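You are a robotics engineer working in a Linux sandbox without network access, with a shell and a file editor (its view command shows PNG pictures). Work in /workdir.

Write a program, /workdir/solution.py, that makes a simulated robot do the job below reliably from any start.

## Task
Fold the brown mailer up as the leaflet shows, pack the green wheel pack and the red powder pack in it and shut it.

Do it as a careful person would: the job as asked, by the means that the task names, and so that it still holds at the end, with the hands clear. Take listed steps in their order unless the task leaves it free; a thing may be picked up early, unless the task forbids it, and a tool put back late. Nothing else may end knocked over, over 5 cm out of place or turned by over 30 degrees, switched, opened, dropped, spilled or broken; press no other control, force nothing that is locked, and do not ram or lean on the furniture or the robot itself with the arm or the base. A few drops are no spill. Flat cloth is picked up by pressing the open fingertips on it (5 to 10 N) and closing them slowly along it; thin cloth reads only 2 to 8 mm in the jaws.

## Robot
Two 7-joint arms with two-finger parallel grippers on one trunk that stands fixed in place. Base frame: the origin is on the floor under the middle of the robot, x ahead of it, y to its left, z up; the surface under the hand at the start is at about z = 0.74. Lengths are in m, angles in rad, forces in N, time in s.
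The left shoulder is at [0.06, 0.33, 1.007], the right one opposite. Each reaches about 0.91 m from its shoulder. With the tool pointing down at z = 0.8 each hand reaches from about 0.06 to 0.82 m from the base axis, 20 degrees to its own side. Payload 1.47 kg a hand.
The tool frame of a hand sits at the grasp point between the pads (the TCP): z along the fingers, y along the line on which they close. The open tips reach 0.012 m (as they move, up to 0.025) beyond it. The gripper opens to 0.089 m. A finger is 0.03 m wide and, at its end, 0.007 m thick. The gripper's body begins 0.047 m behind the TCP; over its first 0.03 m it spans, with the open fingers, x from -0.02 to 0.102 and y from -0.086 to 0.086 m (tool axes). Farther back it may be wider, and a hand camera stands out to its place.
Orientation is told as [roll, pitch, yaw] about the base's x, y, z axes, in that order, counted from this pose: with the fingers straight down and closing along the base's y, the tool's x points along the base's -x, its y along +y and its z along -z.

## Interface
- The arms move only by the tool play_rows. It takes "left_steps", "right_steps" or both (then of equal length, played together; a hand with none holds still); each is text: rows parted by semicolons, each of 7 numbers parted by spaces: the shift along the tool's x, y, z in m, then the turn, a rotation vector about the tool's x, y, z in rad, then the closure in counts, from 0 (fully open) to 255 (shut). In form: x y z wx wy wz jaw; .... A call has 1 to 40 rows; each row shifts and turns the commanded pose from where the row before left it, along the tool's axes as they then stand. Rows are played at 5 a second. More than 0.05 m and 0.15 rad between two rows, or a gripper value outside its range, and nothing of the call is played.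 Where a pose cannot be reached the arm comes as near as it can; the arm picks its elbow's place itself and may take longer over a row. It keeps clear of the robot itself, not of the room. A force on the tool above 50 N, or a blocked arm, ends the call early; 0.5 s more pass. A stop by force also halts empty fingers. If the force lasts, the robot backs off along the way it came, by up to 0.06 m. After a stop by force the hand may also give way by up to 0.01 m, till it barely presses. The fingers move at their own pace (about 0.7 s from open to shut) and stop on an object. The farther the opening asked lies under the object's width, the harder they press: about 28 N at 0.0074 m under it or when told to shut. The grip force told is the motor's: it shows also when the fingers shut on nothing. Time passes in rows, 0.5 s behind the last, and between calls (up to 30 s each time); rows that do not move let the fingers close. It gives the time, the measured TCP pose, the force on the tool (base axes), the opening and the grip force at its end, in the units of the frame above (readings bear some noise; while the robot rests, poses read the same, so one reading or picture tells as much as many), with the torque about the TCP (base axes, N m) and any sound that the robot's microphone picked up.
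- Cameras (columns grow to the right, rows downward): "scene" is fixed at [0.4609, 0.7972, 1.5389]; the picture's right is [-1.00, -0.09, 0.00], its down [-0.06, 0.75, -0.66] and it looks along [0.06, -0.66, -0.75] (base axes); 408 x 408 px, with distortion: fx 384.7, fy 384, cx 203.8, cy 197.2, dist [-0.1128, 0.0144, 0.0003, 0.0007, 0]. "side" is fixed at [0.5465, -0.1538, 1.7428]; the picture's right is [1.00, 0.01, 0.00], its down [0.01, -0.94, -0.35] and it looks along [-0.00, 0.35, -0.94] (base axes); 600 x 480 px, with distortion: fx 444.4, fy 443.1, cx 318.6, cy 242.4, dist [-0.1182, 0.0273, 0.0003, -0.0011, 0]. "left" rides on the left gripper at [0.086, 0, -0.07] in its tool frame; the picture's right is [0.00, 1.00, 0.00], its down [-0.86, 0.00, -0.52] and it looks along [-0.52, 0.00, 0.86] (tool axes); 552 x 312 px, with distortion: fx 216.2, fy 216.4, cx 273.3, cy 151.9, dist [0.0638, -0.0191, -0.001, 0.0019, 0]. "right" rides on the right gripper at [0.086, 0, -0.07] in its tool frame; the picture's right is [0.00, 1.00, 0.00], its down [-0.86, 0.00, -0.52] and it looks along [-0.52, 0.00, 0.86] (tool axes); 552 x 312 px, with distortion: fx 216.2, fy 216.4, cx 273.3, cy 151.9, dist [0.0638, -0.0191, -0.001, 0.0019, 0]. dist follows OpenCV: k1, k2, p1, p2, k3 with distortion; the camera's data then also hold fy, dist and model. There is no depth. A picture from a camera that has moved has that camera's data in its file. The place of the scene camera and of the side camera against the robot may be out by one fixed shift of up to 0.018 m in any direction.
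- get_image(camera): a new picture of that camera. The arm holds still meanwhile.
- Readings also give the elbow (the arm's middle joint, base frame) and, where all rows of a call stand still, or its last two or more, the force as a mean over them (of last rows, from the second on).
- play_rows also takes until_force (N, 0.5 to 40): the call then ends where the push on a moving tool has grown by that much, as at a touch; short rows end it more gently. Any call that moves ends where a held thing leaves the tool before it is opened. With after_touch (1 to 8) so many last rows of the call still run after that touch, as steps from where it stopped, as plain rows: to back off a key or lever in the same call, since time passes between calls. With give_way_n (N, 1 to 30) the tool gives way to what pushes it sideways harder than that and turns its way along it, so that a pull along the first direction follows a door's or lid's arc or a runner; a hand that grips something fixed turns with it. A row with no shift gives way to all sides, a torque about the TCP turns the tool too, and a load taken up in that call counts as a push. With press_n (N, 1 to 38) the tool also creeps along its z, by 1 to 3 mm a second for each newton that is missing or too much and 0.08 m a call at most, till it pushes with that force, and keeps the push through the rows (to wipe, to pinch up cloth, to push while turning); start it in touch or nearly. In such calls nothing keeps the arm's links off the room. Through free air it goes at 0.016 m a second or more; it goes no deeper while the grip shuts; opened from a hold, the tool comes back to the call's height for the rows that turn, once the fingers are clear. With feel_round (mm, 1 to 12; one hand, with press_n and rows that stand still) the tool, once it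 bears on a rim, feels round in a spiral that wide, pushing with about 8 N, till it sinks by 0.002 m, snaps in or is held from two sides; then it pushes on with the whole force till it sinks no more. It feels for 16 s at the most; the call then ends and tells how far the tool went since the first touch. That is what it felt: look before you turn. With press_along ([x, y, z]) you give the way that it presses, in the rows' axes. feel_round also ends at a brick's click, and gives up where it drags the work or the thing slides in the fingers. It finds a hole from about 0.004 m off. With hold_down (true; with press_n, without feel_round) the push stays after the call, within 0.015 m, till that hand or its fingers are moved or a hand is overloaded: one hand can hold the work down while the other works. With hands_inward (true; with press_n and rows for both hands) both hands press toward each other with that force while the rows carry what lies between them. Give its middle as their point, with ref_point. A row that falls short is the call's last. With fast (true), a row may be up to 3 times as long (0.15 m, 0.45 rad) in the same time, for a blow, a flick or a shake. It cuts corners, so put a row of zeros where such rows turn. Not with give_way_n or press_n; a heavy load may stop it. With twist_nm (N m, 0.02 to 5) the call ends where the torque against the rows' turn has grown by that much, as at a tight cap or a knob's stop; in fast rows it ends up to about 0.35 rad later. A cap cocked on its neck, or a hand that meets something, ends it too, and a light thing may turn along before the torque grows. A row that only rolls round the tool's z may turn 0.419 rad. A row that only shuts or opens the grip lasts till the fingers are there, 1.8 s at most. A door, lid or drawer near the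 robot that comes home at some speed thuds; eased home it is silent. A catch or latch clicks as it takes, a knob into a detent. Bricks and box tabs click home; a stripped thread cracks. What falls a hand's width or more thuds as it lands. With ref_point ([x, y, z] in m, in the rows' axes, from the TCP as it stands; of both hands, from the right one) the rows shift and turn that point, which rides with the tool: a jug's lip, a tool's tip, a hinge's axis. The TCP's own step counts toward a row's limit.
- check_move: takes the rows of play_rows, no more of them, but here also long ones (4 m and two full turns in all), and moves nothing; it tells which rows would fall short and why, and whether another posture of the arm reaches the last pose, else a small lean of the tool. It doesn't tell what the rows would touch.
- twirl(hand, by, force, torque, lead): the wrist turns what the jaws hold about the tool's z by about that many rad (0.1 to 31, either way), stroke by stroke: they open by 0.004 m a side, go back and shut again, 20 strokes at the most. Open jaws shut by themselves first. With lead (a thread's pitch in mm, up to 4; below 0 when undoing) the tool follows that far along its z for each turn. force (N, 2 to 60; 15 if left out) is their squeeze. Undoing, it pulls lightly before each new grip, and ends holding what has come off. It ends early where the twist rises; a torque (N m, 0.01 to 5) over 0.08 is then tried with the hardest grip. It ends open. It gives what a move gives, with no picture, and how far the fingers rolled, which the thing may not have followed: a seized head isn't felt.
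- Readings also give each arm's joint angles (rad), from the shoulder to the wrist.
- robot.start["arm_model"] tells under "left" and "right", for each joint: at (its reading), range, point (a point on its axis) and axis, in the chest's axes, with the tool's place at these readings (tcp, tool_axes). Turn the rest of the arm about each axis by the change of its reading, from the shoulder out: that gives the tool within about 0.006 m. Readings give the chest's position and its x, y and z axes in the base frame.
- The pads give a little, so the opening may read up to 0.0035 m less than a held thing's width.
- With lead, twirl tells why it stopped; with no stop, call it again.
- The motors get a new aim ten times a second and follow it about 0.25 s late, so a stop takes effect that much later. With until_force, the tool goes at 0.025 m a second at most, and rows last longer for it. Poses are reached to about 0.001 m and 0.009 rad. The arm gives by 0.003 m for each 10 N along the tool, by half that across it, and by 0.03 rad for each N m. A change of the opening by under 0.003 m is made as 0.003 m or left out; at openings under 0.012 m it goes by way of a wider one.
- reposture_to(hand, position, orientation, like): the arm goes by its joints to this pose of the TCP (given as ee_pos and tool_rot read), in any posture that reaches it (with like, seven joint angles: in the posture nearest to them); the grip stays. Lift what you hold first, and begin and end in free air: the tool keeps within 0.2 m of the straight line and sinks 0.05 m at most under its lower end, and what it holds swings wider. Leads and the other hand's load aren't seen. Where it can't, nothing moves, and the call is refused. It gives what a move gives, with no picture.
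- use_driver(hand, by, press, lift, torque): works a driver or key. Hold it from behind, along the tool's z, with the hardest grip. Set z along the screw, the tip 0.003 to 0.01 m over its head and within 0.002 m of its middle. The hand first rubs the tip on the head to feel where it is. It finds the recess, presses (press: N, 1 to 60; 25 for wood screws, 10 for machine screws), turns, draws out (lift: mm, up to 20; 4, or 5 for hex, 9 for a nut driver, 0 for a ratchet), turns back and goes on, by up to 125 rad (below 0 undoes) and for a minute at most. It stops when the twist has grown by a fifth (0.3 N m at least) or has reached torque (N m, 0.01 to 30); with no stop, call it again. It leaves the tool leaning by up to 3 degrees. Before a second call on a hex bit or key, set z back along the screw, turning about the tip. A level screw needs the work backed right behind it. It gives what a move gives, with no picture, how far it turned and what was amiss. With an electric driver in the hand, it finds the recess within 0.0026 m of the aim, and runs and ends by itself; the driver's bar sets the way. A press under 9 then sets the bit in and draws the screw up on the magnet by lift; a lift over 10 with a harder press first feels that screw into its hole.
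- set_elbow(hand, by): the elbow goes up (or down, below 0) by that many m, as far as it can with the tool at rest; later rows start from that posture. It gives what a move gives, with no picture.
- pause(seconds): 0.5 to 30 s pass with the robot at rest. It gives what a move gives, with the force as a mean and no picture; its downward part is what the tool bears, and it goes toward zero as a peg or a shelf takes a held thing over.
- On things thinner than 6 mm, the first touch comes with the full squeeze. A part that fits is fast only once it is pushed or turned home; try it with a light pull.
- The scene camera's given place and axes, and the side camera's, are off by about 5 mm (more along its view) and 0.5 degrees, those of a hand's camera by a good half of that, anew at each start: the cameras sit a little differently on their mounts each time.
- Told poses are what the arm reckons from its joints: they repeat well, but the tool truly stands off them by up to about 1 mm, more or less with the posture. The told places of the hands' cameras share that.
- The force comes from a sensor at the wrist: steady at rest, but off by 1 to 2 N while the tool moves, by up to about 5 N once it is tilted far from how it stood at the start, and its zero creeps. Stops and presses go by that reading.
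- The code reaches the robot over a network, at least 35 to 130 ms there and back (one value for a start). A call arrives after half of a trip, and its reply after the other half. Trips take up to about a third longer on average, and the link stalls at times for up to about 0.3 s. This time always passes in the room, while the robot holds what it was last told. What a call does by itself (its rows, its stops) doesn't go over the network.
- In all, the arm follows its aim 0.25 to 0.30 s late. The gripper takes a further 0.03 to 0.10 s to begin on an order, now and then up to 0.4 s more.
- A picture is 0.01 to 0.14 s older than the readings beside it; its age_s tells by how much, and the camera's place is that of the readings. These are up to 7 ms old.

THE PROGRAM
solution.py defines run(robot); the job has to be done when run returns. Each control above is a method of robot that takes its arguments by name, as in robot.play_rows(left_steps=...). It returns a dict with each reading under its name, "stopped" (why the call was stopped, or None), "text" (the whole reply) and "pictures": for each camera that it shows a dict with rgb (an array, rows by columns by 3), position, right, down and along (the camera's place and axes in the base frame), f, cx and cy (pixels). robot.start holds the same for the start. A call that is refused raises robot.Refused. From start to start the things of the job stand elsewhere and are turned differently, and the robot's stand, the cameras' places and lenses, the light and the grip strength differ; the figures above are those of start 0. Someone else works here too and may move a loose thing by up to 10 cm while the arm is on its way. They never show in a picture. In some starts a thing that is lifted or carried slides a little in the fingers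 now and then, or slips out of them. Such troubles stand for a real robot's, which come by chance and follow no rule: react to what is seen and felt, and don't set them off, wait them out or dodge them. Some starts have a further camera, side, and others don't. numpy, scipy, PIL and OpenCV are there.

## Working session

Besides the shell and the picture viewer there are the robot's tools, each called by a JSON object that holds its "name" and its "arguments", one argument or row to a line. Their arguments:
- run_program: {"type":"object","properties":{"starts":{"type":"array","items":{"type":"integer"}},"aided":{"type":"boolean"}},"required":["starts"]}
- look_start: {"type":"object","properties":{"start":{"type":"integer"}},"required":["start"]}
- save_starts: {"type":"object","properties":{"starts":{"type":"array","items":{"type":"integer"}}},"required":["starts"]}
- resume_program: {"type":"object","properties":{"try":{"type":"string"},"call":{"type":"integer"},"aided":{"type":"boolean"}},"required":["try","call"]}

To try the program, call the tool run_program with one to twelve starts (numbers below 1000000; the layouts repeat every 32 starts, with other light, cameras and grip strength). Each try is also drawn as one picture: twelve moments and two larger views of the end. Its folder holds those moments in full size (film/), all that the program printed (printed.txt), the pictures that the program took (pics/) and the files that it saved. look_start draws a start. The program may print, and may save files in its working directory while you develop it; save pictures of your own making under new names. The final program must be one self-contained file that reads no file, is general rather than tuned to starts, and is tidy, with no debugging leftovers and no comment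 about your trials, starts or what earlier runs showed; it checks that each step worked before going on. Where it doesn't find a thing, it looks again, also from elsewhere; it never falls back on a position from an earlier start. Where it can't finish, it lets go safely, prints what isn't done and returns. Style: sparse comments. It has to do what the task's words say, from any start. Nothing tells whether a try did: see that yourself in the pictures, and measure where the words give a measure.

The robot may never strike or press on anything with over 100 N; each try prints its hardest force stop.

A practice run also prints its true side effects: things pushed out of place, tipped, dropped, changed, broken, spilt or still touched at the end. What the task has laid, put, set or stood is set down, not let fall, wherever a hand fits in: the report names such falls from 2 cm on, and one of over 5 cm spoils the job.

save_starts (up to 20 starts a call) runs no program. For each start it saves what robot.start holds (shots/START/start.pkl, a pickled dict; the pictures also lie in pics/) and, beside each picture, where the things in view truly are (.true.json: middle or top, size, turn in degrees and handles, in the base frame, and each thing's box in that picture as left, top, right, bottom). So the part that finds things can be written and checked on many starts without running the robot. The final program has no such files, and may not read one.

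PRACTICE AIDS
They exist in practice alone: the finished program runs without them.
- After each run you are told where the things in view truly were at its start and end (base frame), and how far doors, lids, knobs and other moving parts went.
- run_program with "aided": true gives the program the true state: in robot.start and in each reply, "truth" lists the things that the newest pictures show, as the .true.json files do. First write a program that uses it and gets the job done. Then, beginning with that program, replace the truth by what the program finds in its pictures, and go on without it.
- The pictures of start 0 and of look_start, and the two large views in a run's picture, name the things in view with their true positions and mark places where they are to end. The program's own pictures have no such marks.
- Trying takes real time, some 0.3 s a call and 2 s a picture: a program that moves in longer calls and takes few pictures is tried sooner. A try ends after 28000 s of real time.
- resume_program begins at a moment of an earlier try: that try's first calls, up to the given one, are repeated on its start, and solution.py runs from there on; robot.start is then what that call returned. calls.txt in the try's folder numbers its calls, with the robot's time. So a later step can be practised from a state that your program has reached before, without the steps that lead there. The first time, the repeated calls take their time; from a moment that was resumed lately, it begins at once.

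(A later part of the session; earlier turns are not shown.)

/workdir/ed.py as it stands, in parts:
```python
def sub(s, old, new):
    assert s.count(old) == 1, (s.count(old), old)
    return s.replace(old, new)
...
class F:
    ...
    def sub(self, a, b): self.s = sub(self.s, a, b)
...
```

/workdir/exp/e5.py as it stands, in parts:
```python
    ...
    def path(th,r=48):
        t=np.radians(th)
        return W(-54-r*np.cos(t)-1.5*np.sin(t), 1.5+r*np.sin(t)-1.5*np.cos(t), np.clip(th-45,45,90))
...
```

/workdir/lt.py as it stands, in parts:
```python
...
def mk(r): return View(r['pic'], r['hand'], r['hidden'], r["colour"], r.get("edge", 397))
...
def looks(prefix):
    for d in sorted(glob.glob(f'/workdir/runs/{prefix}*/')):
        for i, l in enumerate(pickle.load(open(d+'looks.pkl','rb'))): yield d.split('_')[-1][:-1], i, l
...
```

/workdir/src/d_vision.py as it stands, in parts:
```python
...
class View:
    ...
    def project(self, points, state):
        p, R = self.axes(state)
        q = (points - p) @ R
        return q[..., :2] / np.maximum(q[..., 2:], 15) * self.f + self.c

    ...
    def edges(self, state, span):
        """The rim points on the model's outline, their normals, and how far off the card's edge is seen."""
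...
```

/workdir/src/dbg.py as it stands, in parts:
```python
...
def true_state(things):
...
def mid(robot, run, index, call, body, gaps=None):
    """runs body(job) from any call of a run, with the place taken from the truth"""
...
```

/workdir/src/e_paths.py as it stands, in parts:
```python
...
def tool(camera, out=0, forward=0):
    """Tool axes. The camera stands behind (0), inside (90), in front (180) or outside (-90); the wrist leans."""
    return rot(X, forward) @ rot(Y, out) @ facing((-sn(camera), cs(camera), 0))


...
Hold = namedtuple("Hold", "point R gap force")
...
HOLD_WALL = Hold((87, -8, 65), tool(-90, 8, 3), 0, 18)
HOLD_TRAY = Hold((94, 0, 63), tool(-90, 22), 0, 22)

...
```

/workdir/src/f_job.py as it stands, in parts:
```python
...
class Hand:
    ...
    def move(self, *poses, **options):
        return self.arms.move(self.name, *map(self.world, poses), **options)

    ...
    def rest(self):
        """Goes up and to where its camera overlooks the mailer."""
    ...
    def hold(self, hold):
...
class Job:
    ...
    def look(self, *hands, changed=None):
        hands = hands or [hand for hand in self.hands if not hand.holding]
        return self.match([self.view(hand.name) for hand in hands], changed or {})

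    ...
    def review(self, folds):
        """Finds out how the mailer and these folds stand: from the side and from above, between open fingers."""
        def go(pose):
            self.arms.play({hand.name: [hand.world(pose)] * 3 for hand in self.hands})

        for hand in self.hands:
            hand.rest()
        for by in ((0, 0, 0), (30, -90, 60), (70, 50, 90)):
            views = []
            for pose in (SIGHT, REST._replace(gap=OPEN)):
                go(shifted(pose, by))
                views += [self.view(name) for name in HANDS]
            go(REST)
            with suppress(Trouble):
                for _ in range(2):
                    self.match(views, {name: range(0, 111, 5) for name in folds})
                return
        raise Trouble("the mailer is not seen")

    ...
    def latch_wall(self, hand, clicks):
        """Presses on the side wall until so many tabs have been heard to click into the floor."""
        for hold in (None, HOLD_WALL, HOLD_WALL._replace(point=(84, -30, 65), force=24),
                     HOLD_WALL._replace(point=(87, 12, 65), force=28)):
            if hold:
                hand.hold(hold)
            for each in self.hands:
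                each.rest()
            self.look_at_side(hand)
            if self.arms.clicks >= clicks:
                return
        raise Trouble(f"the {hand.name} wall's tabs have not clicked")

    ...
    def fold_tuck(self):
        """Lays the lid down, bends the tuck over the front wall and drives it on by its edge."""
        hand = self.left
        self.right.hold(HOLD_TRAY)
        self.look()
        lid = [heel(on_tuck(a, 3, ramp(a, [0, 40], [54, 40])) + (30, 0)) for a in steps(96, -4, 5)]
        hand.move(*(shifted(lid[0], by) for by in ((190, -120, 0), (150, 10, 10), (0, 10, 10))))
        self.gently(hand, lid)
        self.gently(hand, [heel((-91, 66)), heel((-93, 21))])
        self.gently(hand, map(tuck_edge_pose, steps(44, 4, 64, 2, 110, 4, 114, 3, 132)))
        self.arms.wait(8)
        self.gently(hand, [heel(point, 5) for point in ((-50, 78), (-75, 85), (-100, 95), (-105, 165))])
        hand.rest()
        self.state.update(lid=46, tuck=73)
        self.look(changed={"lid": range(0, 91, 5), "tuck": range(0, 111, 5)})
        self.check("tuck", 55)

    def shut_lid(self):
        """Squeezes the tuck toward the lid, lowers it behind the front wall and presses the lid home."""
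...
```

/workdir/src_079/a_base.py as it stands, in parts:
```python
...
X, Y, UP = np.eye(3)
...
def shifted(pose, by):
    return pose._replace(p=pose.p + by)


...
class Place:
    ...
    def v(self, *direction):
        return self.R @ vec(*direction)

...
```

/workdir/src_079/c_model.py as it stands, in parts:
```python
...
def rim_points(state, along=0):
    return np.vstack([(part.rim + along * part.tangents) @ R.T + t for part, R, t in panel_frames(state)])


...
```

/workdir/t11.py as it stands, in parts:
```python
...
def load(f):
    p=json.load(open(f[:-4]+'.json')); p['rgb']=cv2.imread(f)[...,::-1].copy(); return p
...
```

```bash
cd /workdir && cp -r src src_080 && python3 - <<'E'
from ed import F
with F('e_paths.py') as f:
    f.sub("HOLD_TRAY = Hold((94, 0, 63), tool(-90, 22), 0, 22)", "HOLD_TRAY = Hold((91.5, 0, 64), tool(-90, 22), 0, 22)")
with F('f_job.py') as f:
    f.sub("""        hand.rest()
        self.state.update(lid=46, tuck=73)
""", """        for each in self.hands:
            each.rest()
        self.state.update(lid=46, tuck=73)
""")
    f.sub("""        self.right.hold(HOLD_TRAY)
        hand.move(shifted(start, 55 * UP))
""", """        self.right.hold(HOLD_TRAY)
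        self.look()
        hand.move(shifted(start, 55 * UP))
""")
E
cat > exp/x27.py <<'E'

def run(robot):
    def body(job):
        job.fold_tuck(); job.shut_lid()
    mid(robot, "079_start54", 16, 335, body, gaps=dict(left=0, right=0))
E
./x.sh exp/x27.py; sed -n '/== 1 /,/== 3 /p' runs/080_start18/log.txt | cut -c1-210
```

```text
== 1 raise the front wall c47 t79 g[-289.5  211.3   10. ] y127 r[276.4 148.9   9. ] y70
   . c48 t81 n2 l[130.2 -20.9 189.8] F[ 0.4 -0.2 -0.3] r[140.4  29.  190.2] F[ 0.3 -0.   0. ] E-302 J61/112 | e(0.1 -0.4 0.2) 
   . c50 t84 n2 l[ 4.1 14.9 14.2] F[ 0.1 -0.1  0.2] r[140.4  29.  190.2] F[0.3 0.3 0. ] E-302 J61/112 | e(0.2 -0.4 0.3) 
   . c51 t85 n1 STOP l[ 4.7 15.4  7.7] F[0.2 0.6 0.5] r[140.5  29.1 190.2] F[0.3 0.3 0. ] E-302 J61/112 | e(0.0 -0.8 0.2) 
   . c52 t87 n7 l[ 3.9 16.4  7. ] F[ 4.6 -7.6 22.3] r[140.3  28.6 190.4] F[0.3 0.3 0. ] E-302 J61/112 | e(-0.3 -1.4 0.2) 
   . c53 t89 n4 l[ 3.9 16.4  7. ] F[ 2.9 -5.2 22.5] r[140.3  28.7 190.4] F[0.3 0.3 0. ] E-302 J61/112 | e(-0.3 -1.4 0.2) 
   . c54 t90 n4 l[ 3.9 16.5  7. ] F[ 1.  -1.7 21.8] r[140.3  28.7 190.4] F[0.3 0.3 0. ] E-302 J61/112 | e(-0.3 -1.4 0.2) 
   . c55 t91 n4 l[ 3.9 16.5  7. ] F[ 0.9 -1.9 21.8] r[140.4  28.7 190.4] F[0.4 0.2 0.1] E-302 J61/112 | e(-0.3 -1.4 0.2) 
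   . c56 t93 n2 l[ 3.9 16.5  7.1] F[ 1.  -1.9 21.8] r[129.8 -20.1 190.8] F[0.2 0.2 0. ] E-317 J58/112 | e(-0.3 -1.4 0.2) 
 L5 c57 t93 r ag0.60/121 at(482 1 -90) e(-0.8 -0.0 0.2) | 
   . c58 t95 swing r[  39.7 -100.3  110.9] F[ 0.9  0.3 -0.7] E-299 J41/137
   . c59 t96 n2 l[ 3.5 15.1  7. ] F[ 0.8 -1.8 22.1] r[ 43.8 -98.4   7.8] F[ 0.6  0.5 -0.3] w50.4 E-263 J24/151 | e(-0.8 -0.0 0.2) 
   . c60 t98 n1 STOP l[ 3.5 15.1  7.1] F[ 0.8 -1.5 21.6] r[ 44.8 -98.5  -0.3] F[0.3 0.6 0.2] w50.4 E-260 J22/152 | e(-0.8 -0.0 0.1) F-2
   . c61 t100 n5 l[ 3.5 15.1  7.1] F[ 0.6 -1.6 21.8] r[ 43.5 -91.9  -0.8] F[ 1.7 -4.8  1.6] w51.2 E-257 J23/152 | e(-0.8 -0.0 0.1) F-2
   . c62 t104 n18 l[ 3.3 16.7  7.3] F[ 0.1  0.8 20.7] r[ 40.5 -86.7  19.1] F[ 2.8 -4.6 -3.1] w51.5 E-247 J-17/134 | e(-1.5 -2.7 -1.2) F12
   . c63 t106 n9 l[ 3.2 17.7  7.5] F[-0.2  1.  22.7] r[ 42.1 -80.3  33.6] F[ 3.5 -2.6 -4.1] w51.2 E-192 J-11/108 | e(-1.8 -3.8 -2.0) F25
 L6 c64 t106 r ag0.55/65 at(488 -0 -88) e(-0.8 2.1 0.0) | F0/25
!! Could not raise the front wall: the front stands at 0 degrees.
!!   at raise_front:1089 > check:929
   . c65 t109 n1 l[ 3.8 12.   7.5] F[-0.2  1.  22.7] r[ 37.3 -86.5 169.8] F[ 1.6  1.2 -1.7] w50.4 E-232 J24/102 | e(-0.8 2.1 0.0) F11
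   . c66 t111 n1 l[  7.8   6.7 153.2] F[ 0.2  0.3 -0.1] r[ 37.2 -86.3 169.7] F[ 1.8  1.4 -1.6] w50.4 E-232 J24/102 | e(-0.6 2.1 0.0) F11
   . c67 t112 n2 l[132.5 -21.3 180.8] F[ 0.6  0.3 -0.5] r[ 37.1 -86.  169.6] F[ 1.7  1.3 -1.8] w50.4 E-232 J24/102 | e(-0.7 2.1 0.0) F11
   . c68 t114 n2 l[131.6 -21.5 180.9] F[ 0.5 -0.2  0. ] r[128.8 -18.6 190.3] F[-0.1 -0.3  0.4] E-282 J59/103 | e(-0.7 2.1 0.0) F11
   . c69 t116 n3 l[150.8  -1.3 139.6] F[ 0.  -0.1  0.3] r[148.8   0.6 145.6] F[-0.  -0.3  0.1] E-339 J45/82 | e(-0.7 2.1 0.0) F11
   . c72 t118 n3 l[131.2 -20.2 198.7] F[ 0.5 -0.3 -0.2] r[130.2 -19.  202.5] F[0.3 0.1 0. ] E-279 J59/103 | e(-0.7 2.1 0.0) F11
   . c75 t120 n3 l[130.3 -20.1 188. ] F[ 0.5 -0.1 -0.1] r[129.5 -19.9 190.9] F[-0.1  0.  -0.2] E-278 J59/102 | e(-0.7 2.1 0.0) F11
 L7 c75 t120 lrlr ag0.66/726 at(486 -1 -88) e(-0.2 -0.5 0.1) | F12/11
 L8 c75 t120 lrlr ag0.66/726 at(486 -1 -88) e(-0.2 -0.5 0.1) | F12/11
   . c77 t124 n2 l[ 4.8 14.9 13.9] F[-0.2  0.1  0.4] r[129.  -17.5 190.8] F[ 0.3  0.2 -0.3] E-278 J59/102 | e(-0.2 -0.5 0.1) F11
   . c78 t125 n1 STOP l[ 4.7 14.8  8. ] F[-0.   0.2  0.8] r[129.  -17.5 190.9] F[ 0.2  0.2 -0.3] E-278 J59/102 | e(-0.3 -0.5 0.1) F11
   . c79 t127 n7 l[ 4.3 16.4  7.2] F[ 4.1 -6.9 22.1] r[128.9 -17.8 191.1] F[ 0.2  0.2 -0.1] E-278 J59/102 | e(-0.7 -1.5 0.1) F11
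   . c80 t128 n4 l[ 4.2 16.4  7.3] F[ 2.9 -4.8 20.8] r[129.  -17.8 191.1] F[ 0.2  0.2 -0.3] E-278 J59/102 | e(-0.7 -1.5 0.1) F11
   . c81 t130 n4 l[ 4.2 16.4  7.3] F[ 1.8 -3.  21.2] r[129.  -17.8 191.1] F[ 0.2  0.1 -0.4] E-278 J59/102 | e(-0.7 -1.5 0.1) F11
   . c82 t131 n4 l[ 4.2 16.5  7.3] F[ 1.1 -2.5 22.1] r[129.  -17.7 191.1] F[ 0.2  0.2 -0.3] E-278 J59/102 | e(-0.7 -1.5 0.1) F11
 L9 c83 t131 r ag0.55/125 at(487 -1 -88) e(-0.1 -0.4 0.1) | F12/11
   . c84 t135 swing r[  40.1 -100.7  111.2] F[ 0.6  0.5 -0.5] E-302 J40/134
   . c85 t136 n2 l[ 4.8 15.4  7.3] F[ 1.  -2.3 22.4] r[ 43.7 -98.3   7.7] F[ 0.4  0.4 -0.2] w50.1 E-251 J22/142 | e(-0.1 -0.4 0.1) F11
   . c86 t138 n1 STOP l[ 4.8 15.4  7.3] F[ 1.1 -2.4 22. ] r[ 43.9 -98.2   3.2] F[0.8 0.6 0.5] w50.1 E-251 J22/143 | e(-0.1 -0.4 0.1) F8
   . c87 t140 n5 l[ 4.8 15.5  7.3] F[ 0.9 -2.2 22. ] r[ 44.6 -90.3   1.8] F[ 0.9 -4.5  1.7] w50.7 E-249 J22/142 | e(-0.1 -0.4 0.1) F8
   . c88 t144 n18 l[ 4.7 16.2  7.3] F[-0.3 -0.3 20.9] r[ 39.8 -78.9  24.9] F[ 1.2 -1.9 -2.1] w50.4 E-265 J-16/116 | e(-0.5 -1.3 -0.2) F28
   . c89 t146 n9 l[ 4.7 16.4  7.4] F[ 0.2 -0.9 22.6] r[ 41.  -69.5  38.2] F[ 1.9 -2.6 -2.3] w50.4 E-202 J-12/76 | e(-0.7 -1.6 -0.5) F41
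 L10 c90 t146 r ag0.60/63 at(488 -3 -87) e(1.3 -0.3 0.5) | F12/40
!! Could not raise the front wall: the front stands at 12 degrees.
!!   at raise_front:1089 > check:929
   . c91 t149 n1 l[ 6.3 15.2  7.4] F[ 0.2 -1.  22.2] r[ 37.3 -70.3 168.8] F[ 1.9  1.  -1.6] w50.1 E-208 J27/89 | e(1.3 -0.3 0.4) F22
   . c92 t150 n2 l[ 6.3 15.2  7.4] F[ 0.7 -1.  22.2] r[129.2 -19.3 190.1] F[ 0.4  0.4 -0.2] E-231 J63/92 | e(1.3 -0.3 0.4) F22
   . c93 t152 n1 l[  9.1  10.5 155.7] F[ 0.3 -0.2 -0.2] r[129.2 -18.9 189.6] F[ 0.2 -0.2  0. ] E-231 J63/92 | e(2.3 1.1 0.4) F22
   . c94 t154 n2 l[131.3 -21.4 182.7] F[ 0.   0.  -0.3] r[129.4 -18.8 189.5] F[ 0.1 -0.1  0. ] E-231 J63/92 | e(2.3 1.1 0.4) F22
   . c95 t156 n3 l[150.9  -0.8 140.1] F[-0.2  0.1  0.2] r[149.4  -0.4 145.7] F[-0.  -0.7  0.1] E-269 J55/69 | e(2.3 1.1 0.4) F22
   . c98 t158 n3 l[131.6 -20.8 199.1] F[0. 0. 0.] r[130.8 -19.7 202.1] F[ 0.3 -0.   0. ] E-339 J58/113 | e(2.3 1.1 0.4) F22
   . c101 t159 n3 l[129.9 -20.3 187.9] F[ 0.1 -0.3  0.2] r[129.9 -19.7 190.2] F[0.3 0.1 0.1] E-338 J58/113 | e(2.3 1.1 0.4) F22
 L11 c101 t159 lrlr ag0.65/725 at(486 -1 -87) e(-0.2 -0.3 0.1) | F22/22
 L12 c101 t159 lrlr ag0.64/727 at(486 -1 -87) e(-0.2 -0.3 0.1) | F22/22
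   . c103 t163 n2 l[ 4.8 15.4 13.8] F[ 0.6 -0.3 -0.2] r[132.6 -17.5 190.1] F[ 0.4  0.2 -0.3] E-338 J58/113 | e(-0.1 -0.2 0.1) F22
   . c104 t164 n1 STOP l[ 5.1 14.9  8.1] F[ 0.3 -0.1  0.9] r[132.6 -17.6 190.2] F[ 0.3  0.1 -0.2] E-338 J58/113 | e(-0.4 -0.6 0.1) F22
   . c105 t166 n7 l[ 4.4 16.5  7.2] F[ 5.6 -7.  22.6] r[132.5 -18.  190.5] F[ 0.2  0.1 -0.3] E-338 J58/113 | e(-1.1 -1.6 0.1) F22
   . c106 t168 n4 l[ 4.4 16.6  7.3] F[ 3.3 -3.7 20.4] r[132.5 -18.  190.4] F[ 0.3  0.2 -0.2] E-338 J58/113 | e(-1.1 -1.6 0.1) F22
   . c107 t169 n4 l[ 4.4 16.6  7.3] F[ 2.2 -3.1 21.3] r[132.5 -18.  190.4] F[ 0.2  0.2 -0.2] E-338 J58/113 | e(-1.2 -1.6 0.1) F22
   . c108 t171 n4 l[ 4.3 16.6  7.3] F[ 0.9 -2.1 22.1] r[132.6 -18.  190.4] F[ 0.3  0.1 -0.2] E-338 J58/113 | e(-1.2 -1.6 0.1) F22
 L13 c109 t171 r ag0.58/128 at(488 -1 -87) e(-0.5 -0.1 0.1) | F22/22
   . c110 t174 swing r[  39.8 -100.7  111. ] F[ 0.7  0.4 -0.5] E-302 J40/133
   . c111 t175 n2 l[ 5.  15.1  7.3] F[ 0.7 -2.3 22.3] r[ 43.6 -98.6   7.6] F[ 0.7  0.5 -0.3] w50.4 E-255 J23/142 | e(-0.5 -0.1 0.1) F19
   . c112 t176 n1 STOP l[ 5.  15.1  7.3] F[ 1.1 -2.3 22. ] r[ 44.2 -98.3   5. ] F[1.2 0.7 0.7] w50.4 E-254 J22/143 | e(-0.5 -0.1 0.1) F14
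   . c113 t178 n5 l[ 5.  15.2  7.3] F[ 0.4 -1.9 21.9] r[ 44.1 -88.    3.9] F[ 0.6 -4.2  0.9] w51.2 E-251 J22/141 | e(-0.5 -0.1 0.1) F16
   . c114 t182 n18 l[ 5.  15.3  7.3] F[ 0.3 -1.5 21. ] r[ 39.1 -70.2  28.3] F[ 0.9 -0.5 -2.5] w50.7 E-273 J-14/112 | e(-0.5 -0.2 0.2) F40
   . c115 t185 n9 l[ 5.  15.4  7.3] F[ 0.5 -1.8 22.1] r[ 40.4 -57.5  41.9] F[ 2.7 -1.9 -2.1] w50.7 E-201 J-11/75 | e(-0.5 -0.6 0.1) F53
 L14 c116 t185 r ag0.65/72 at(490 -2 -87) e(0.5 1.1 0.4) | F39/53
   . c117 t191 n25 l[ 5.6 14.4  7.2] F[-0.5 -0.2 20.6] r[58.1  4.5 53.5] F[ 2.3 -0.4 -0.1] w50.4 E-128 J9/82 | e(0.1 -0.0 -0.4) F134
   . c119 t214 n8 l[ 5.5 14.7  7.2] F[ 0.7 -0.6 22.9] r[ 58.7 -63.  106.4] F[ 1.2  1.  -1.1] w50.4 E-167 J38/94 | e(0.0 -0.2 -0.5) F80
   . c120 t216 n2 l[ 5.5 14.7  7.2] F[-0.3 -0.1 22.1] r[129.4 -18.9 189.5] F[0.6 0.1 0. ] E-214 J64/90 | e(0.0 -0.2 -0.5) F80
 L15 c121 t216 r ag0.72/128 at(489 -2 -86) e(-0.6 -0.4 0.0) | F75/80
== 2 raise the back wall c121 t216 g[-278.6  220.3   10. ] y123 r[282.5 123.2   9. ] y66
 L16 c122 t216 r ag0.71/126 at(490 -2 -86) e(-0.8 -0.2 0.0) | F75/80
   . c123 t220 swing r[130.1 179.8 120.2] F[ 0.4  0.2 -0.1] E-255 J66/24
   . c124 t223 n2 l[ 4.6 14.7  7.2] F[ 0.  -0.3 22.4] r[ 88.1 231.9   5.4] F[ 0.3  0.4 -0.1] E-226 J68/27 | e(-0.8 -0.2 0.1) F80
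   . c125 t224 n1 STOP l[ 4.6 14.7  7.2] F[ 0.  -0.5 22.5] r[ 87.6 232.1   0.2] F[ 0.6  0.1 -0.1] E-225 J68/27 | e(-0.8 -0.2 0.1) F80
   . c126 t226 n6 l[ 4.6 14.7  7.2] F[ 0.1 -0.7 22.7] r[ 86.3 227.    0.3] F[1.7 2.6 1.1] E-224 J65/27 | e(-0.8 -0.2 0.1) F80
   . c127 t229 n11 l[ 4.7 14.4  7.2] F[ 0.6 -1.2 23.4] r[ 86.4 221.8  28.9] F[1.4 5.4 0.8] E-303 J68/12 | e(-0.6 0.4 0.4) F80 B8 L7
   . c128 t230 n5 l[ 4.7 14.3  7.2] F[ 0.6 -1.5 23.2] r[ 89.4 221.   29.6] F[1.1 3.3 0.2] E-312 J53/18 | e(-0.4 0.4 0.4) F80 B8 L7
   . c129 t237 n31 l[ 4.8 14.3  7.2] F[ 0.   0.  20.9] r[ 83.  104.2 140.7] F[0.1 0.9 0.2] E-327 J55/1 | e(-0.4 0.5 0.4) F80 B70 L10 rw4
   . c130 t240 n9 l[ 4.8 14.3  7.2] F[-0.3  0.1 20.9] r[ 87.4 211.8  49. ] F[-0.  -0.5  0.1] E-313 J53/18 | e(-0.4 0.6 0.4) F80 B28
   . c131 t242 n2 l[132.3 -23.  177.2] F[-0.1  0.3  0.5] r[ 87.2 211.9  49.2] F[-0.  -0.4  0.1] E-313 J53/18 | e(-0.3 0.8 0.3) F80 B28
 L17 c132 t242 l ag0.56/100 at(488 -2 -87) e(-0.4 -0.8 0.2) | F78/80 B29/28 L-1/1
   . c134 t246 n2 l[170.6   0.   13.5] F[-0.1 -0.3  0.3] w64.1 r[ 87.1 213.7  49.2] F[-0.  -0.4  0. ] E-314 J53/18 | e(-0.4 -0.8 0.2) F80 B28
   . c135 t248 n1 STOP l[170.    0.5   5.7] F[-0.1 -0.1  1.2] w64.4 r[ 87.1 213.7  49.2] F[-0.  -0.5  0. ] E-314 J53/18 | e(-0.4 -0.8 0.2) F80 B28
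   . c136 t250 n7 l[169.6   1.8   4.1] F[ 1.8 -5.3 20.2] w67.2 r[ 87.2 213.5  49.5] F[-0.1 -0.4  0.1] E-314 J53/18 | e(-0.4 -0.8 0.2) F80 B28
   . c137 t251 n4 l[169.6   1.4   4.1] F[ 1.4 -4.  20.4] w66.9 r[ 87.2 213.5  49.5] F[-0.  -0.5  0.1] E-314 J53/18 | e(-0.4 -0.8 0.2) F80 B28
   . c138 t253 n4 l[170.    1.    4.3] F[ 0.1 -3.4 19.9] w66.9 r[ 87.2 213.5  49.5] F[-0.  -0.5  0.1] E-314 J53/18 | e(-0.4 -0.8 0.2) F80 B28
   . c139 t254 n4 l[170.2   0.3   4.3] F[ 0.9 -2.7 19.4] w66.9 r[ 87.2 213.5  49.4] F[-0.  -0.4  0.1] E-314 J53/18 | e(-0.4 -0.8 0.2) F80 B28
   . c140 t261 n32 l[170.    0.2   4.3] F[ 1.  -2.6 19.5] w66.9 r[ 84.4 -46.9  98.5] F[-0.1  0.8  0.8] E-315 J42/-13 | e(-0.3 -0.3 0.4) B135 L9 rw3
   . c142 t284 n10 l[170.    0.2   4.3] F[ 0.7 -2.8 19.7] w66.9 r[ 85.5 141.8 126.6] F[-0.1 -0.6  0.6] E-323 J60/6 | e(-0.4 0.0 0.5) F80 B78
   . c143 t286 n2 l[170.    0.3   4.3] F[ 0.9 -2.3 19.2] w66.9 r[189.8 -60.7 150.8] F[-0.5 -0.5  0.6] E-322 J63/-14 | e(-0.4 -0.2 0.4) F80 B78
   . c144 t288 n1 l[170.    0.3   4.3] F[ 0.7 -2.4 19. ] w66.9 r[189.6 -60.2 170.3] F[-0.3 -0.7  0.4] E-320 J66/-13 | e(-0.4 -0.2 0.4) F80 B78
   . c145 t289 swing r[270.3 -19.5 170.8] F[0.3 0.6 0. ] E-327 J57/11
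   . c146 t292 swing r[270.  -19.5 170.2] F[0.3 0.1 0.1] E-327 J56/89
   . c147 t293 n1 l[170.    0.3   4.3] F[ 0.  -2.  18.7] w66.9 r[130.1 -20.  190.2] F[ 0.3  0.3 -0.2] E-310 J59/107 | e(-0.4 -0.3 0.4) F80 B78
 L18 c148 t293 r ag0.60/78 at(491 -0 -87) e(-1.8 2.4 -0.5) | F78/80 B79/78 L1/1
== 3 fold the left back ear c148 t293 g[-281.1  213.8   10. ] y124 r[281.7 127.2   9. ] y67
```

{"name": "resume_program", "arguments": {
  "try": "079_start54",
  "call": 335,
  "aided": true
}}

```text
start 54: the program ran to its end; ended at 876 s after 41 calls; force stops 0; side effects: none; picture: runs/082_start54/film.png
truly, at the start (base frame, m): brown mailer middle [0.564, 0.103, 0.741], turned -123.0 degrees; green wheel pack middle [0.579, 0.419, 0.75], turned -11.0 degrees; brown mailer inside top [0.568, 0.101, 0.743], turned -123.0 degrees; red powder pack middle [0.555, -0.249, 0.749], turned -167.0 degrees; brown mailer right inner wall middle [0.466, -0.052, 0.741], turned to 0.0 degrees (shut 90.0, open 0.0); brown mailer right wall top middle [0.484, -0.023, 0.741], turned to 0.0 degrees (shut 90.0, open 0.0); brown mailer right outer wall middle [0.503, 0.006, 0.741], turned to -0.0 degrees (shut 90.0, open 0.0); brown mailer right back ear middle [0.58, -0.029, 0.741], turned to 0.0 degrees (shut 90.0, open 0.0); brown mailer right front ear middle [0.438, 0.061, 0.741], turned to -0.0 degrees (shut 90.0, open 0.0); brown mailer right lid wing middle [0.656, -0.068, 0.741], turned to 0.0 degrees (shut 90.0, open 0.0); brown mailer front wall middle [0.493, 0.149, 0.741], turned to 0.0 degrees (shut 90.0, open 0.0); brown mailer left front ear middle [0.549, 0.236, 0.741], turned to -0.0 degrees (shut 90.0, open 0.0); brown mailer back wall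 middle [0.637, 0.057, 0.741], turned to -0.0 degrees (shut 90.0, open 0.0); brown mailer lid middle [0.707, 0.012, 0.741], turned to -0.0 degrees (shut 90.0, open 0.0); brown mailer left outer wall middle [0.626, 0.2, 0.741], turned to -0.0 degrees (shut 90.0, open 0.0); brown mailer left wall top middle [0.645, 0.23, 0.741], turned to 0.0 degrees (shut 90.0, open 0.0)
truly, at the end (base frame, m): brown mailer middle [0.571, 0.004, 0.741], turned -90.0 degrees; green wheel pack middle [0.573, 0.035, 0.753], turned -176.0 degrees; brown mailer inside top [0.575, 0.004, 0.743], turned -90.0 degrees; red powder pack middle [0.571, -0.033, 0.752], turned 179.0 degrees; brown mailer right wall top middle [0.57, -0.076, 0.805], turned to 83.8 degrees (shut 90.0, open 0.0); brown mailer left wall top middle [0.571, 0.084, 0.805], turned to 82.5 degrees (shut 90.0, open 0.0); brown mailer right lid wing middle [0.572, -0.067, 0.78], turned to 91.7 degrees (shut 90.0, open 0.0); brown mailer right outer wall middle [0.57, -0.079, 0.773], turned to 89.6 degrees (shut 90.0, open 0.0); brown mailer left lid wing middle [0.572, 0.076, 0.78], turned to 90.9 degrees (shut 90.0, open 0.0); brown mailer right inner wall middle [0.57, -0.072, 0.774], turned to 95.5 degrees (shut 90.0, open 0.0); brown mailer left outer wall middle [0.571, 0.088, 0.773], turned to 89.6 degrees (shut 90.0, open 0.0); brown mailer left inner wall middle [0.571, 0.081, 0.774], turned to 96.8 degrees (shut 90.0, open 0.0); brown mailer lid middle [0.572, 0.004, 0.803], turned to 91.0 degrees (shut 90.0, open 0.0); brown mailer tuck flap middle [0.52, 0.004, 0.774], turned to 88.6 degrees (shut 90.0, open 0.0); brown mailer front wall middle [0.517, 0.004, 0.773], turned to 90.3 degrees (shut 90.0, open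 0.0); brown mailer back wall middle [0.624, 0.004, 0.773], turned to 90.1 degrees (shut 90.0, open 0.0)
truly, parts that move: brown mailer right inner wall turns from 90 (shut) to 0 (open) degrees: 0 at the start, 0 to 95.7 on the way, 95.5 at the end; brown mailer right wall top turns from 90 (shut) to 0 (open) degrees: 0 at the start, 0 to 83.8 on the way, 83.8 at the end; brown mailer right outer wall turns from 90 (shut) to 0 (open) degrees: -0 at the start, -0 to 90.4 on the way, 89.6 at the end; brown mailer right back ear turns from 90 (shut) to 0 (open) degrees: 0 at the start, 0 to 90.1 on the way, 89.5 at the end; brown mailer right front ear turns from 90 (shut) to 0 (open) degrees: -0 at the start, -0 to -0 on the way, -0 at the end; brown mailer right lid wing turns from 90 (shut) to 0 (open) degrees: 0 at the start, 0 to 91.8 on the way, 91.7 at the end; brown mailer front wall turns from 90 (shut) to 0 (open) degrees: 0 at the start, 0 to 91.2 on the way, 90.3 at the end; brown mailer left front ear turns from 90 (shut) to 0 (open) degrees: -0 at the start, -0 to -0 on the way, -0 at the end
```

```bash
cd /workdir && cut -c1-200 runs/082_start54/log.txt | grep -E "c34[0-9]|c35[0-9]|c36[0-9]|c37|END" | cut -c1-170 | head -40; cat > /tmp/v1.py <<'E'
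import sys; sys.path.insert(0,'/workdir')
from lt import *
L=pickle.load(open('/workdir/runs/080_start18/looks.pkl','rb'))
def overlay(v, state, rec, sc=2):
    im=cv2.undistort(rec['pic']['rgb'], np.array([[v.f[0],0,v.c[0]],[0,v.f[1],v.c[1]],[0,0,1]]), np.array(rec['pic']['dist']))
    im=cv2.resize(im,None,fx=sc,fy=sc,interpolation=cv2.INTER_CUBIC)
    ch,n,off=v.edges(state,3); px=v.project(rim_points(state),state)
    for i,o in zip(ch,off):
        cv2.circle(im,tuple(np.int32((px[i]+.5)*sc)),2,(0,255,0) if abs(o)<1.5 else (255,0,0),-1)
    return im
ims=[]
for i in (5,6,10):
    l=L[i]; r=l['views'][0]; v=mk(r); T=true_state(r['truth']); s=defaultdict(float,l['after']); s.update({k:T[k] for k in ('x','y','yaw','front')})
    ims.append(overlay(v,s,r))
    if i==5: ims.append(cv2.resize(np.uint8(np.dstack([v.card*255, v.known*255, np.clip(v.brightness-3,0,2.5)*100])),None,fx=2,fy=2))
cv2.imwrite('/tmp/o.png',np.vstack([np.hstack(ims[:2]),np.hstack(ims[2:])])[...,::-1])
E
python3 /tmp/v1.py
```

```text
   . c340 t782 n4 l[129.6 -23.1 190.2] F[ 0.5  0.1 -0.3] r[91.4  3.3 61.6] F[ 1.7 -4.7 22.6] E-283 J39/81 | e(0.3 -1.0 0.0) F90 B89 lw91 lt82 li97 rbe90 rw92 ro90 rt84 ri
   . c341 t783 n4 l[129.6 -23.1 190.2] F[ 0.8  0.2 -0.3] r[91.7  3.4 61.5] F[ 0.8 -2.6 21.8] E-283 J39/81 | e(0.3 -1.0 0.0) F90 B89 lw91 lt82 li97 rbe90 rw92 ro90 rt84 ri
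   . c342 t784 n4 l[129.6 -23.  190.2] F[ 0.8  0.4 -0.3] r[92.1  3.7 61.3] F[ 0.5 -1.2 22.5] E-283 J39/81 | e(0.3 -1.0 0.0) F90 B89 lw91 lt82 li97 rbe90 rw92 ro90 rt84 ri
 L0 c343 t784 l ag0.95/96 at(566 1 -89) e(1.3 -2.4 0.1) | F91/90 B89/89
   . c344 t790 n3 l[  9.1  94.3 219.6] F[ 0.6  0.4 -0.3] r[91.6  5.1 61.1] F[ 1.3 -0.7 21.1] E-283 J38/81 | e(1.3 -2.4 0.1) F90 B89 lw91 lt82 li97 rbe90 rw92 ro90 rt84 ri
   . c345 t802 n24 l[  7.5 -88.4  76.5] F[1.  0.3 0.6] r[92.   5.2 60.8] F[ 1.6 -1.  21.7] E-282 J38/81 | e(1.5 -2.4 0.1) F90 B91 L84 T3 lw91 lt82 li97 rbe90 rw92 ro90 rt
   . c346 t805 n2 l[   7.7 -111.4   19.8] F[ 0.3 -2.3  0.2] r[92.2  5.2 60.8] F[ 1.8 -1.  22. ] E-282 J38/81 | e(1.5 -2.4 0.1) F91 B91 L87 T39 lw91 lt82 li97 rbe90 rw92 r
   . c347 t813 n36 l[  6.7 -39.   73.1] F[ 0.6 -1.5  0.2] r[92.3  5.5 60.5] F[ 1.8 -0.4 21.6] E-282 J38/81 | e(2.0 -3.5 0.8) F91 B87 L40 T120 lw91 lo90 lt82 li97 rbe90 rw
   . c349 t828 n4 l[   6.5 -120.2  163.5] F[ 0.6  0.3 -0.3] r[92.5  5.7 60.3] F[ 2.5 -0.8 21.3] E-282 J38/81 | e(2.0 -3.5 0.8) F91 B89 L41 T70 lw91 lt82 li97 rbe90 rw92 r
   . c350 t831 n2 l[129.6 -19.4 189.9] F[ 0.2  0.2 -0.4] r[92.6  5.6 60.3] F[ 3.1 -2.  23.1] E-282 J38/81 | e(2.3 -3.5 1.0) F91 B89 L41 T70 lw91 lt82 li97 rbe90 rw92 ro90
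   . c351 t834 n2 l[129.2 -19.2 189.9] F[ 0.4  0.1 -0.6] r[129.7 -24.4 172.7] F[-0.2 -0.4 -0.2] E-288 J61/107 | e(2.3 -3.8 1.1) B89 L41 T70 lbe90 lw91 lo90 lt82 li97 rbe9
 L1 c353 t834 lr ag0.94/206 at(568 3 -90) e(0.6 -1.5 0.8) | F91/91 B90/89 L40/41 T72/70
   . c354 t835 n2 l[127.3 -22.2 189.9] F[ 0.4  0.2 -0.4] r[129.3 -22.8 180.3] F[-0.1 -0.1 -0.1] E-288 J61/108 | e(0.6 -1.5 0.8) F91 B89 L41 T70 lw91 lo90 lt82 li97 rw92 r
   . c355 t837 swing r[ 90.5  -0.  149.5] F[-0.  -0.3  0. ] E-290 J51/91
   . c356 t838 n2 l[127.4 -22.3 189.9] F[ 0.4  0.3 -0.5] r[91.3  0.  74.5] F[-0.  -0.2  0.2] E-282 J41/85 | e(0.6 -1.5 0.8) F91 B89 L41 T70 lw91 lo90 lt82 li97 rw92 ro90 
   . c357 t840 n1 STOP l[127.4 -22.2 189.9] F[ 0.1  0.3 -0.3] r[91.3 -0.3 62.7] F[ 0.6 -0.7  0.2] E-279 J40/84 | e(0.6 -1.5 0.8) F91 B89 L41 T70 lw91 lo90 lt82 li97 rw92 
   . c358 t842 n7 l[127.3 -22.8 190.2] F[ 0.3  0.2 -0.3] r[90.7  2.9 61.7] F[ 3.9 -8.9 22.8] E-281 J39/82 | e(1.0 -2.3 0.5) F91 B89 L41 T70 lw91 lo90 lt82 li97 rw92 ro90 
   . c359 t843 n4 l[127.4 -22.7 190.2] F[ 0.3  0.1 -0.4] r[90.8  3.  61.7] F[ 2.1 -5.  22.3] E-281 J39/82 | e(1.2 -2.3 0.5) F91 B89 L41 T70 lw91 lo90 lt82 li97 rw92 ro90 
   . c360 t845 n4 l[127.4 -22.6 190.1] F[ 0.4  0.1 -0.5] r[90.9  3.1 61.7] F[ 1.  -2.9 21.5] E-281 J38/82 | e(1.2 -2.3 0.5) F91 B89 L41 T70 lw91 lo90 lt82 li97 rw92 ro90 
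   . c361 t846 n4 l[127.4 -22.6 190.1] F[ 0.5  0.1 -0.5] r[90.8  3.  61.6] F[ 0.9 -1.7 22.1] E-281 J38/82 | e(1.2 -2.3 0.5) F91 B89 L41 T70 lw91 lo90 lt82 li97 rw92 ro90 
 L2 c362 t846 l ag0.91/107 at(568 3 -90) e(1.4 -2.1 0.4) | F91/91 B90/89
   . c363 t848 n1 l[ -9.5 -30.3 174.6] F[0.5 0.9 0.2] w61.2 r[90.8  3.  61.5] F[ 0.8 -1.6 22.1] E-281 J38/82 | e(1.4 -2.1 0.4) F91 B89 L41 T70 lw91 lo90 lt82 li97 rw92 ro
   . c364 t858 n33 l[ -9.8 -19.5 106.6] F[ 1.9 -1.8  0.7] w35.7 r[91.6  3.3 61.3] F[ 1.4 -1.2 21.2] E-281 J38/82 | e(1.4 -2.1 0.4) F91 B89 L54 T114 lw91 lo90 lt82 li97 rw
   . c365 t860 n7 l[-10.  -27.7  87.6] F[ 0.6 -1.4  0.4] w35.7 r[91.7  3.3 61.3] F[ 1.7 -1.3 21.6] E-281 J38/82 | e(1.4 -2.3 0.5) F91 B89 L67 T113 lw91 lo90 lt82 li97 rw9
   . c366 t862 n8 l[ -9.9 -37.1  90.7] F[ 1.1  0.7 -0.5] w53.9 r[91.7  3.3 61.2] F[ 1.9 -1.4 21.2] E-281 J38/81 | e(1.4 -2.9 0.5) F90 B89 L68 T103 lw91 lo90 lt82 li97 rw9
   . c367 t866 n14 l[ -9.6 -49.3  70.4] F[0.2 0.4 1.7] w67.3 r[91.9  3.3 61.1] F[ 2.1 -0.8 20.7] E-281 J38/81 | e(1.4 -2.9 0.5) F90 B90 L91 T89 lw91 lo90 lt82 li97 rw92 r
   . c368 t868 n2 l[129.1 -20.4 189. ] F[ 0.2  0.1 -0.5] r[91.9  3.4 61.1] F[ 1.8 -1.2 21.2] E-281 J38/81 | e(1.4 -2.9 0.5) F90 B90 L91 T89 lw91 lo90 lt82 li97 rw92 ro90 
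   . c369 t870 n2 l[129.2 -20.1 188.9] F[ 0.5  0.3 -0.6] r[129.6 -24.  174.3] F[-0.1  0.  -0.1] E-287 J61/109 | e(1.4 -2.9 0.5) F90 B90 L91 T89 lw91 lo90 lt82 li97 rw92 r
   . c370 t873 n3 l[150.1   0.  144.5] F[ 0.8  0.9 -0.3] r[150.   -3.6 135.3] F[-0.1 -0.2 -0.2] E-304 J51/81 | e(1.4 -2.9 0.5) F90 B90 L91 T89 lw91 lo90 lt82 li97 rw92 ro
   . c373 t875 n3 l[130.7 -20.4 202.1] F[ 0.2  0.  -0.4] r[130.5 -21.5 196.4] F[ 0.1 -0.5  0.3] E-289 J61/108 | e(1.4 -2.9 0.5) F90 B90 L91 T89 lw91 lo90 lt82 li97 rw92 r
   . c376 t876 n3 l[130.  -20.3 190.2] F[ 0.4  0.2 -0.7] r[129.5 -21.2 186.6] F[-0.1 -0.6  0. ] E-288 J61/108 | e(1.4 -2.9 0.5) F90 B90 L91 T89 lw91 lo90 lt82 li97 rw92 r
 L3 c376 t876 lrlr ag0.99/649 at(569 3 -90) e(0.6 -1.9 0.5) | F91/90 B90/90 L87/91 T90/89
 L4 c376 t876 lrlr ag0.99/650 at(569 3 -90) e(0.6 -1.9 0.5) | F91/90 B90/90 L87/91 T90/89
== END c376 t876 done | e(0.6 -1.9 0.5) F90 B90 L91 T89 lw91 lo90 lt82 li97 rw92 ro90 rt84 ri96 g[-31.5   4.3  13. ] y-86 r[36.4  1.9 12. ] y-91
```

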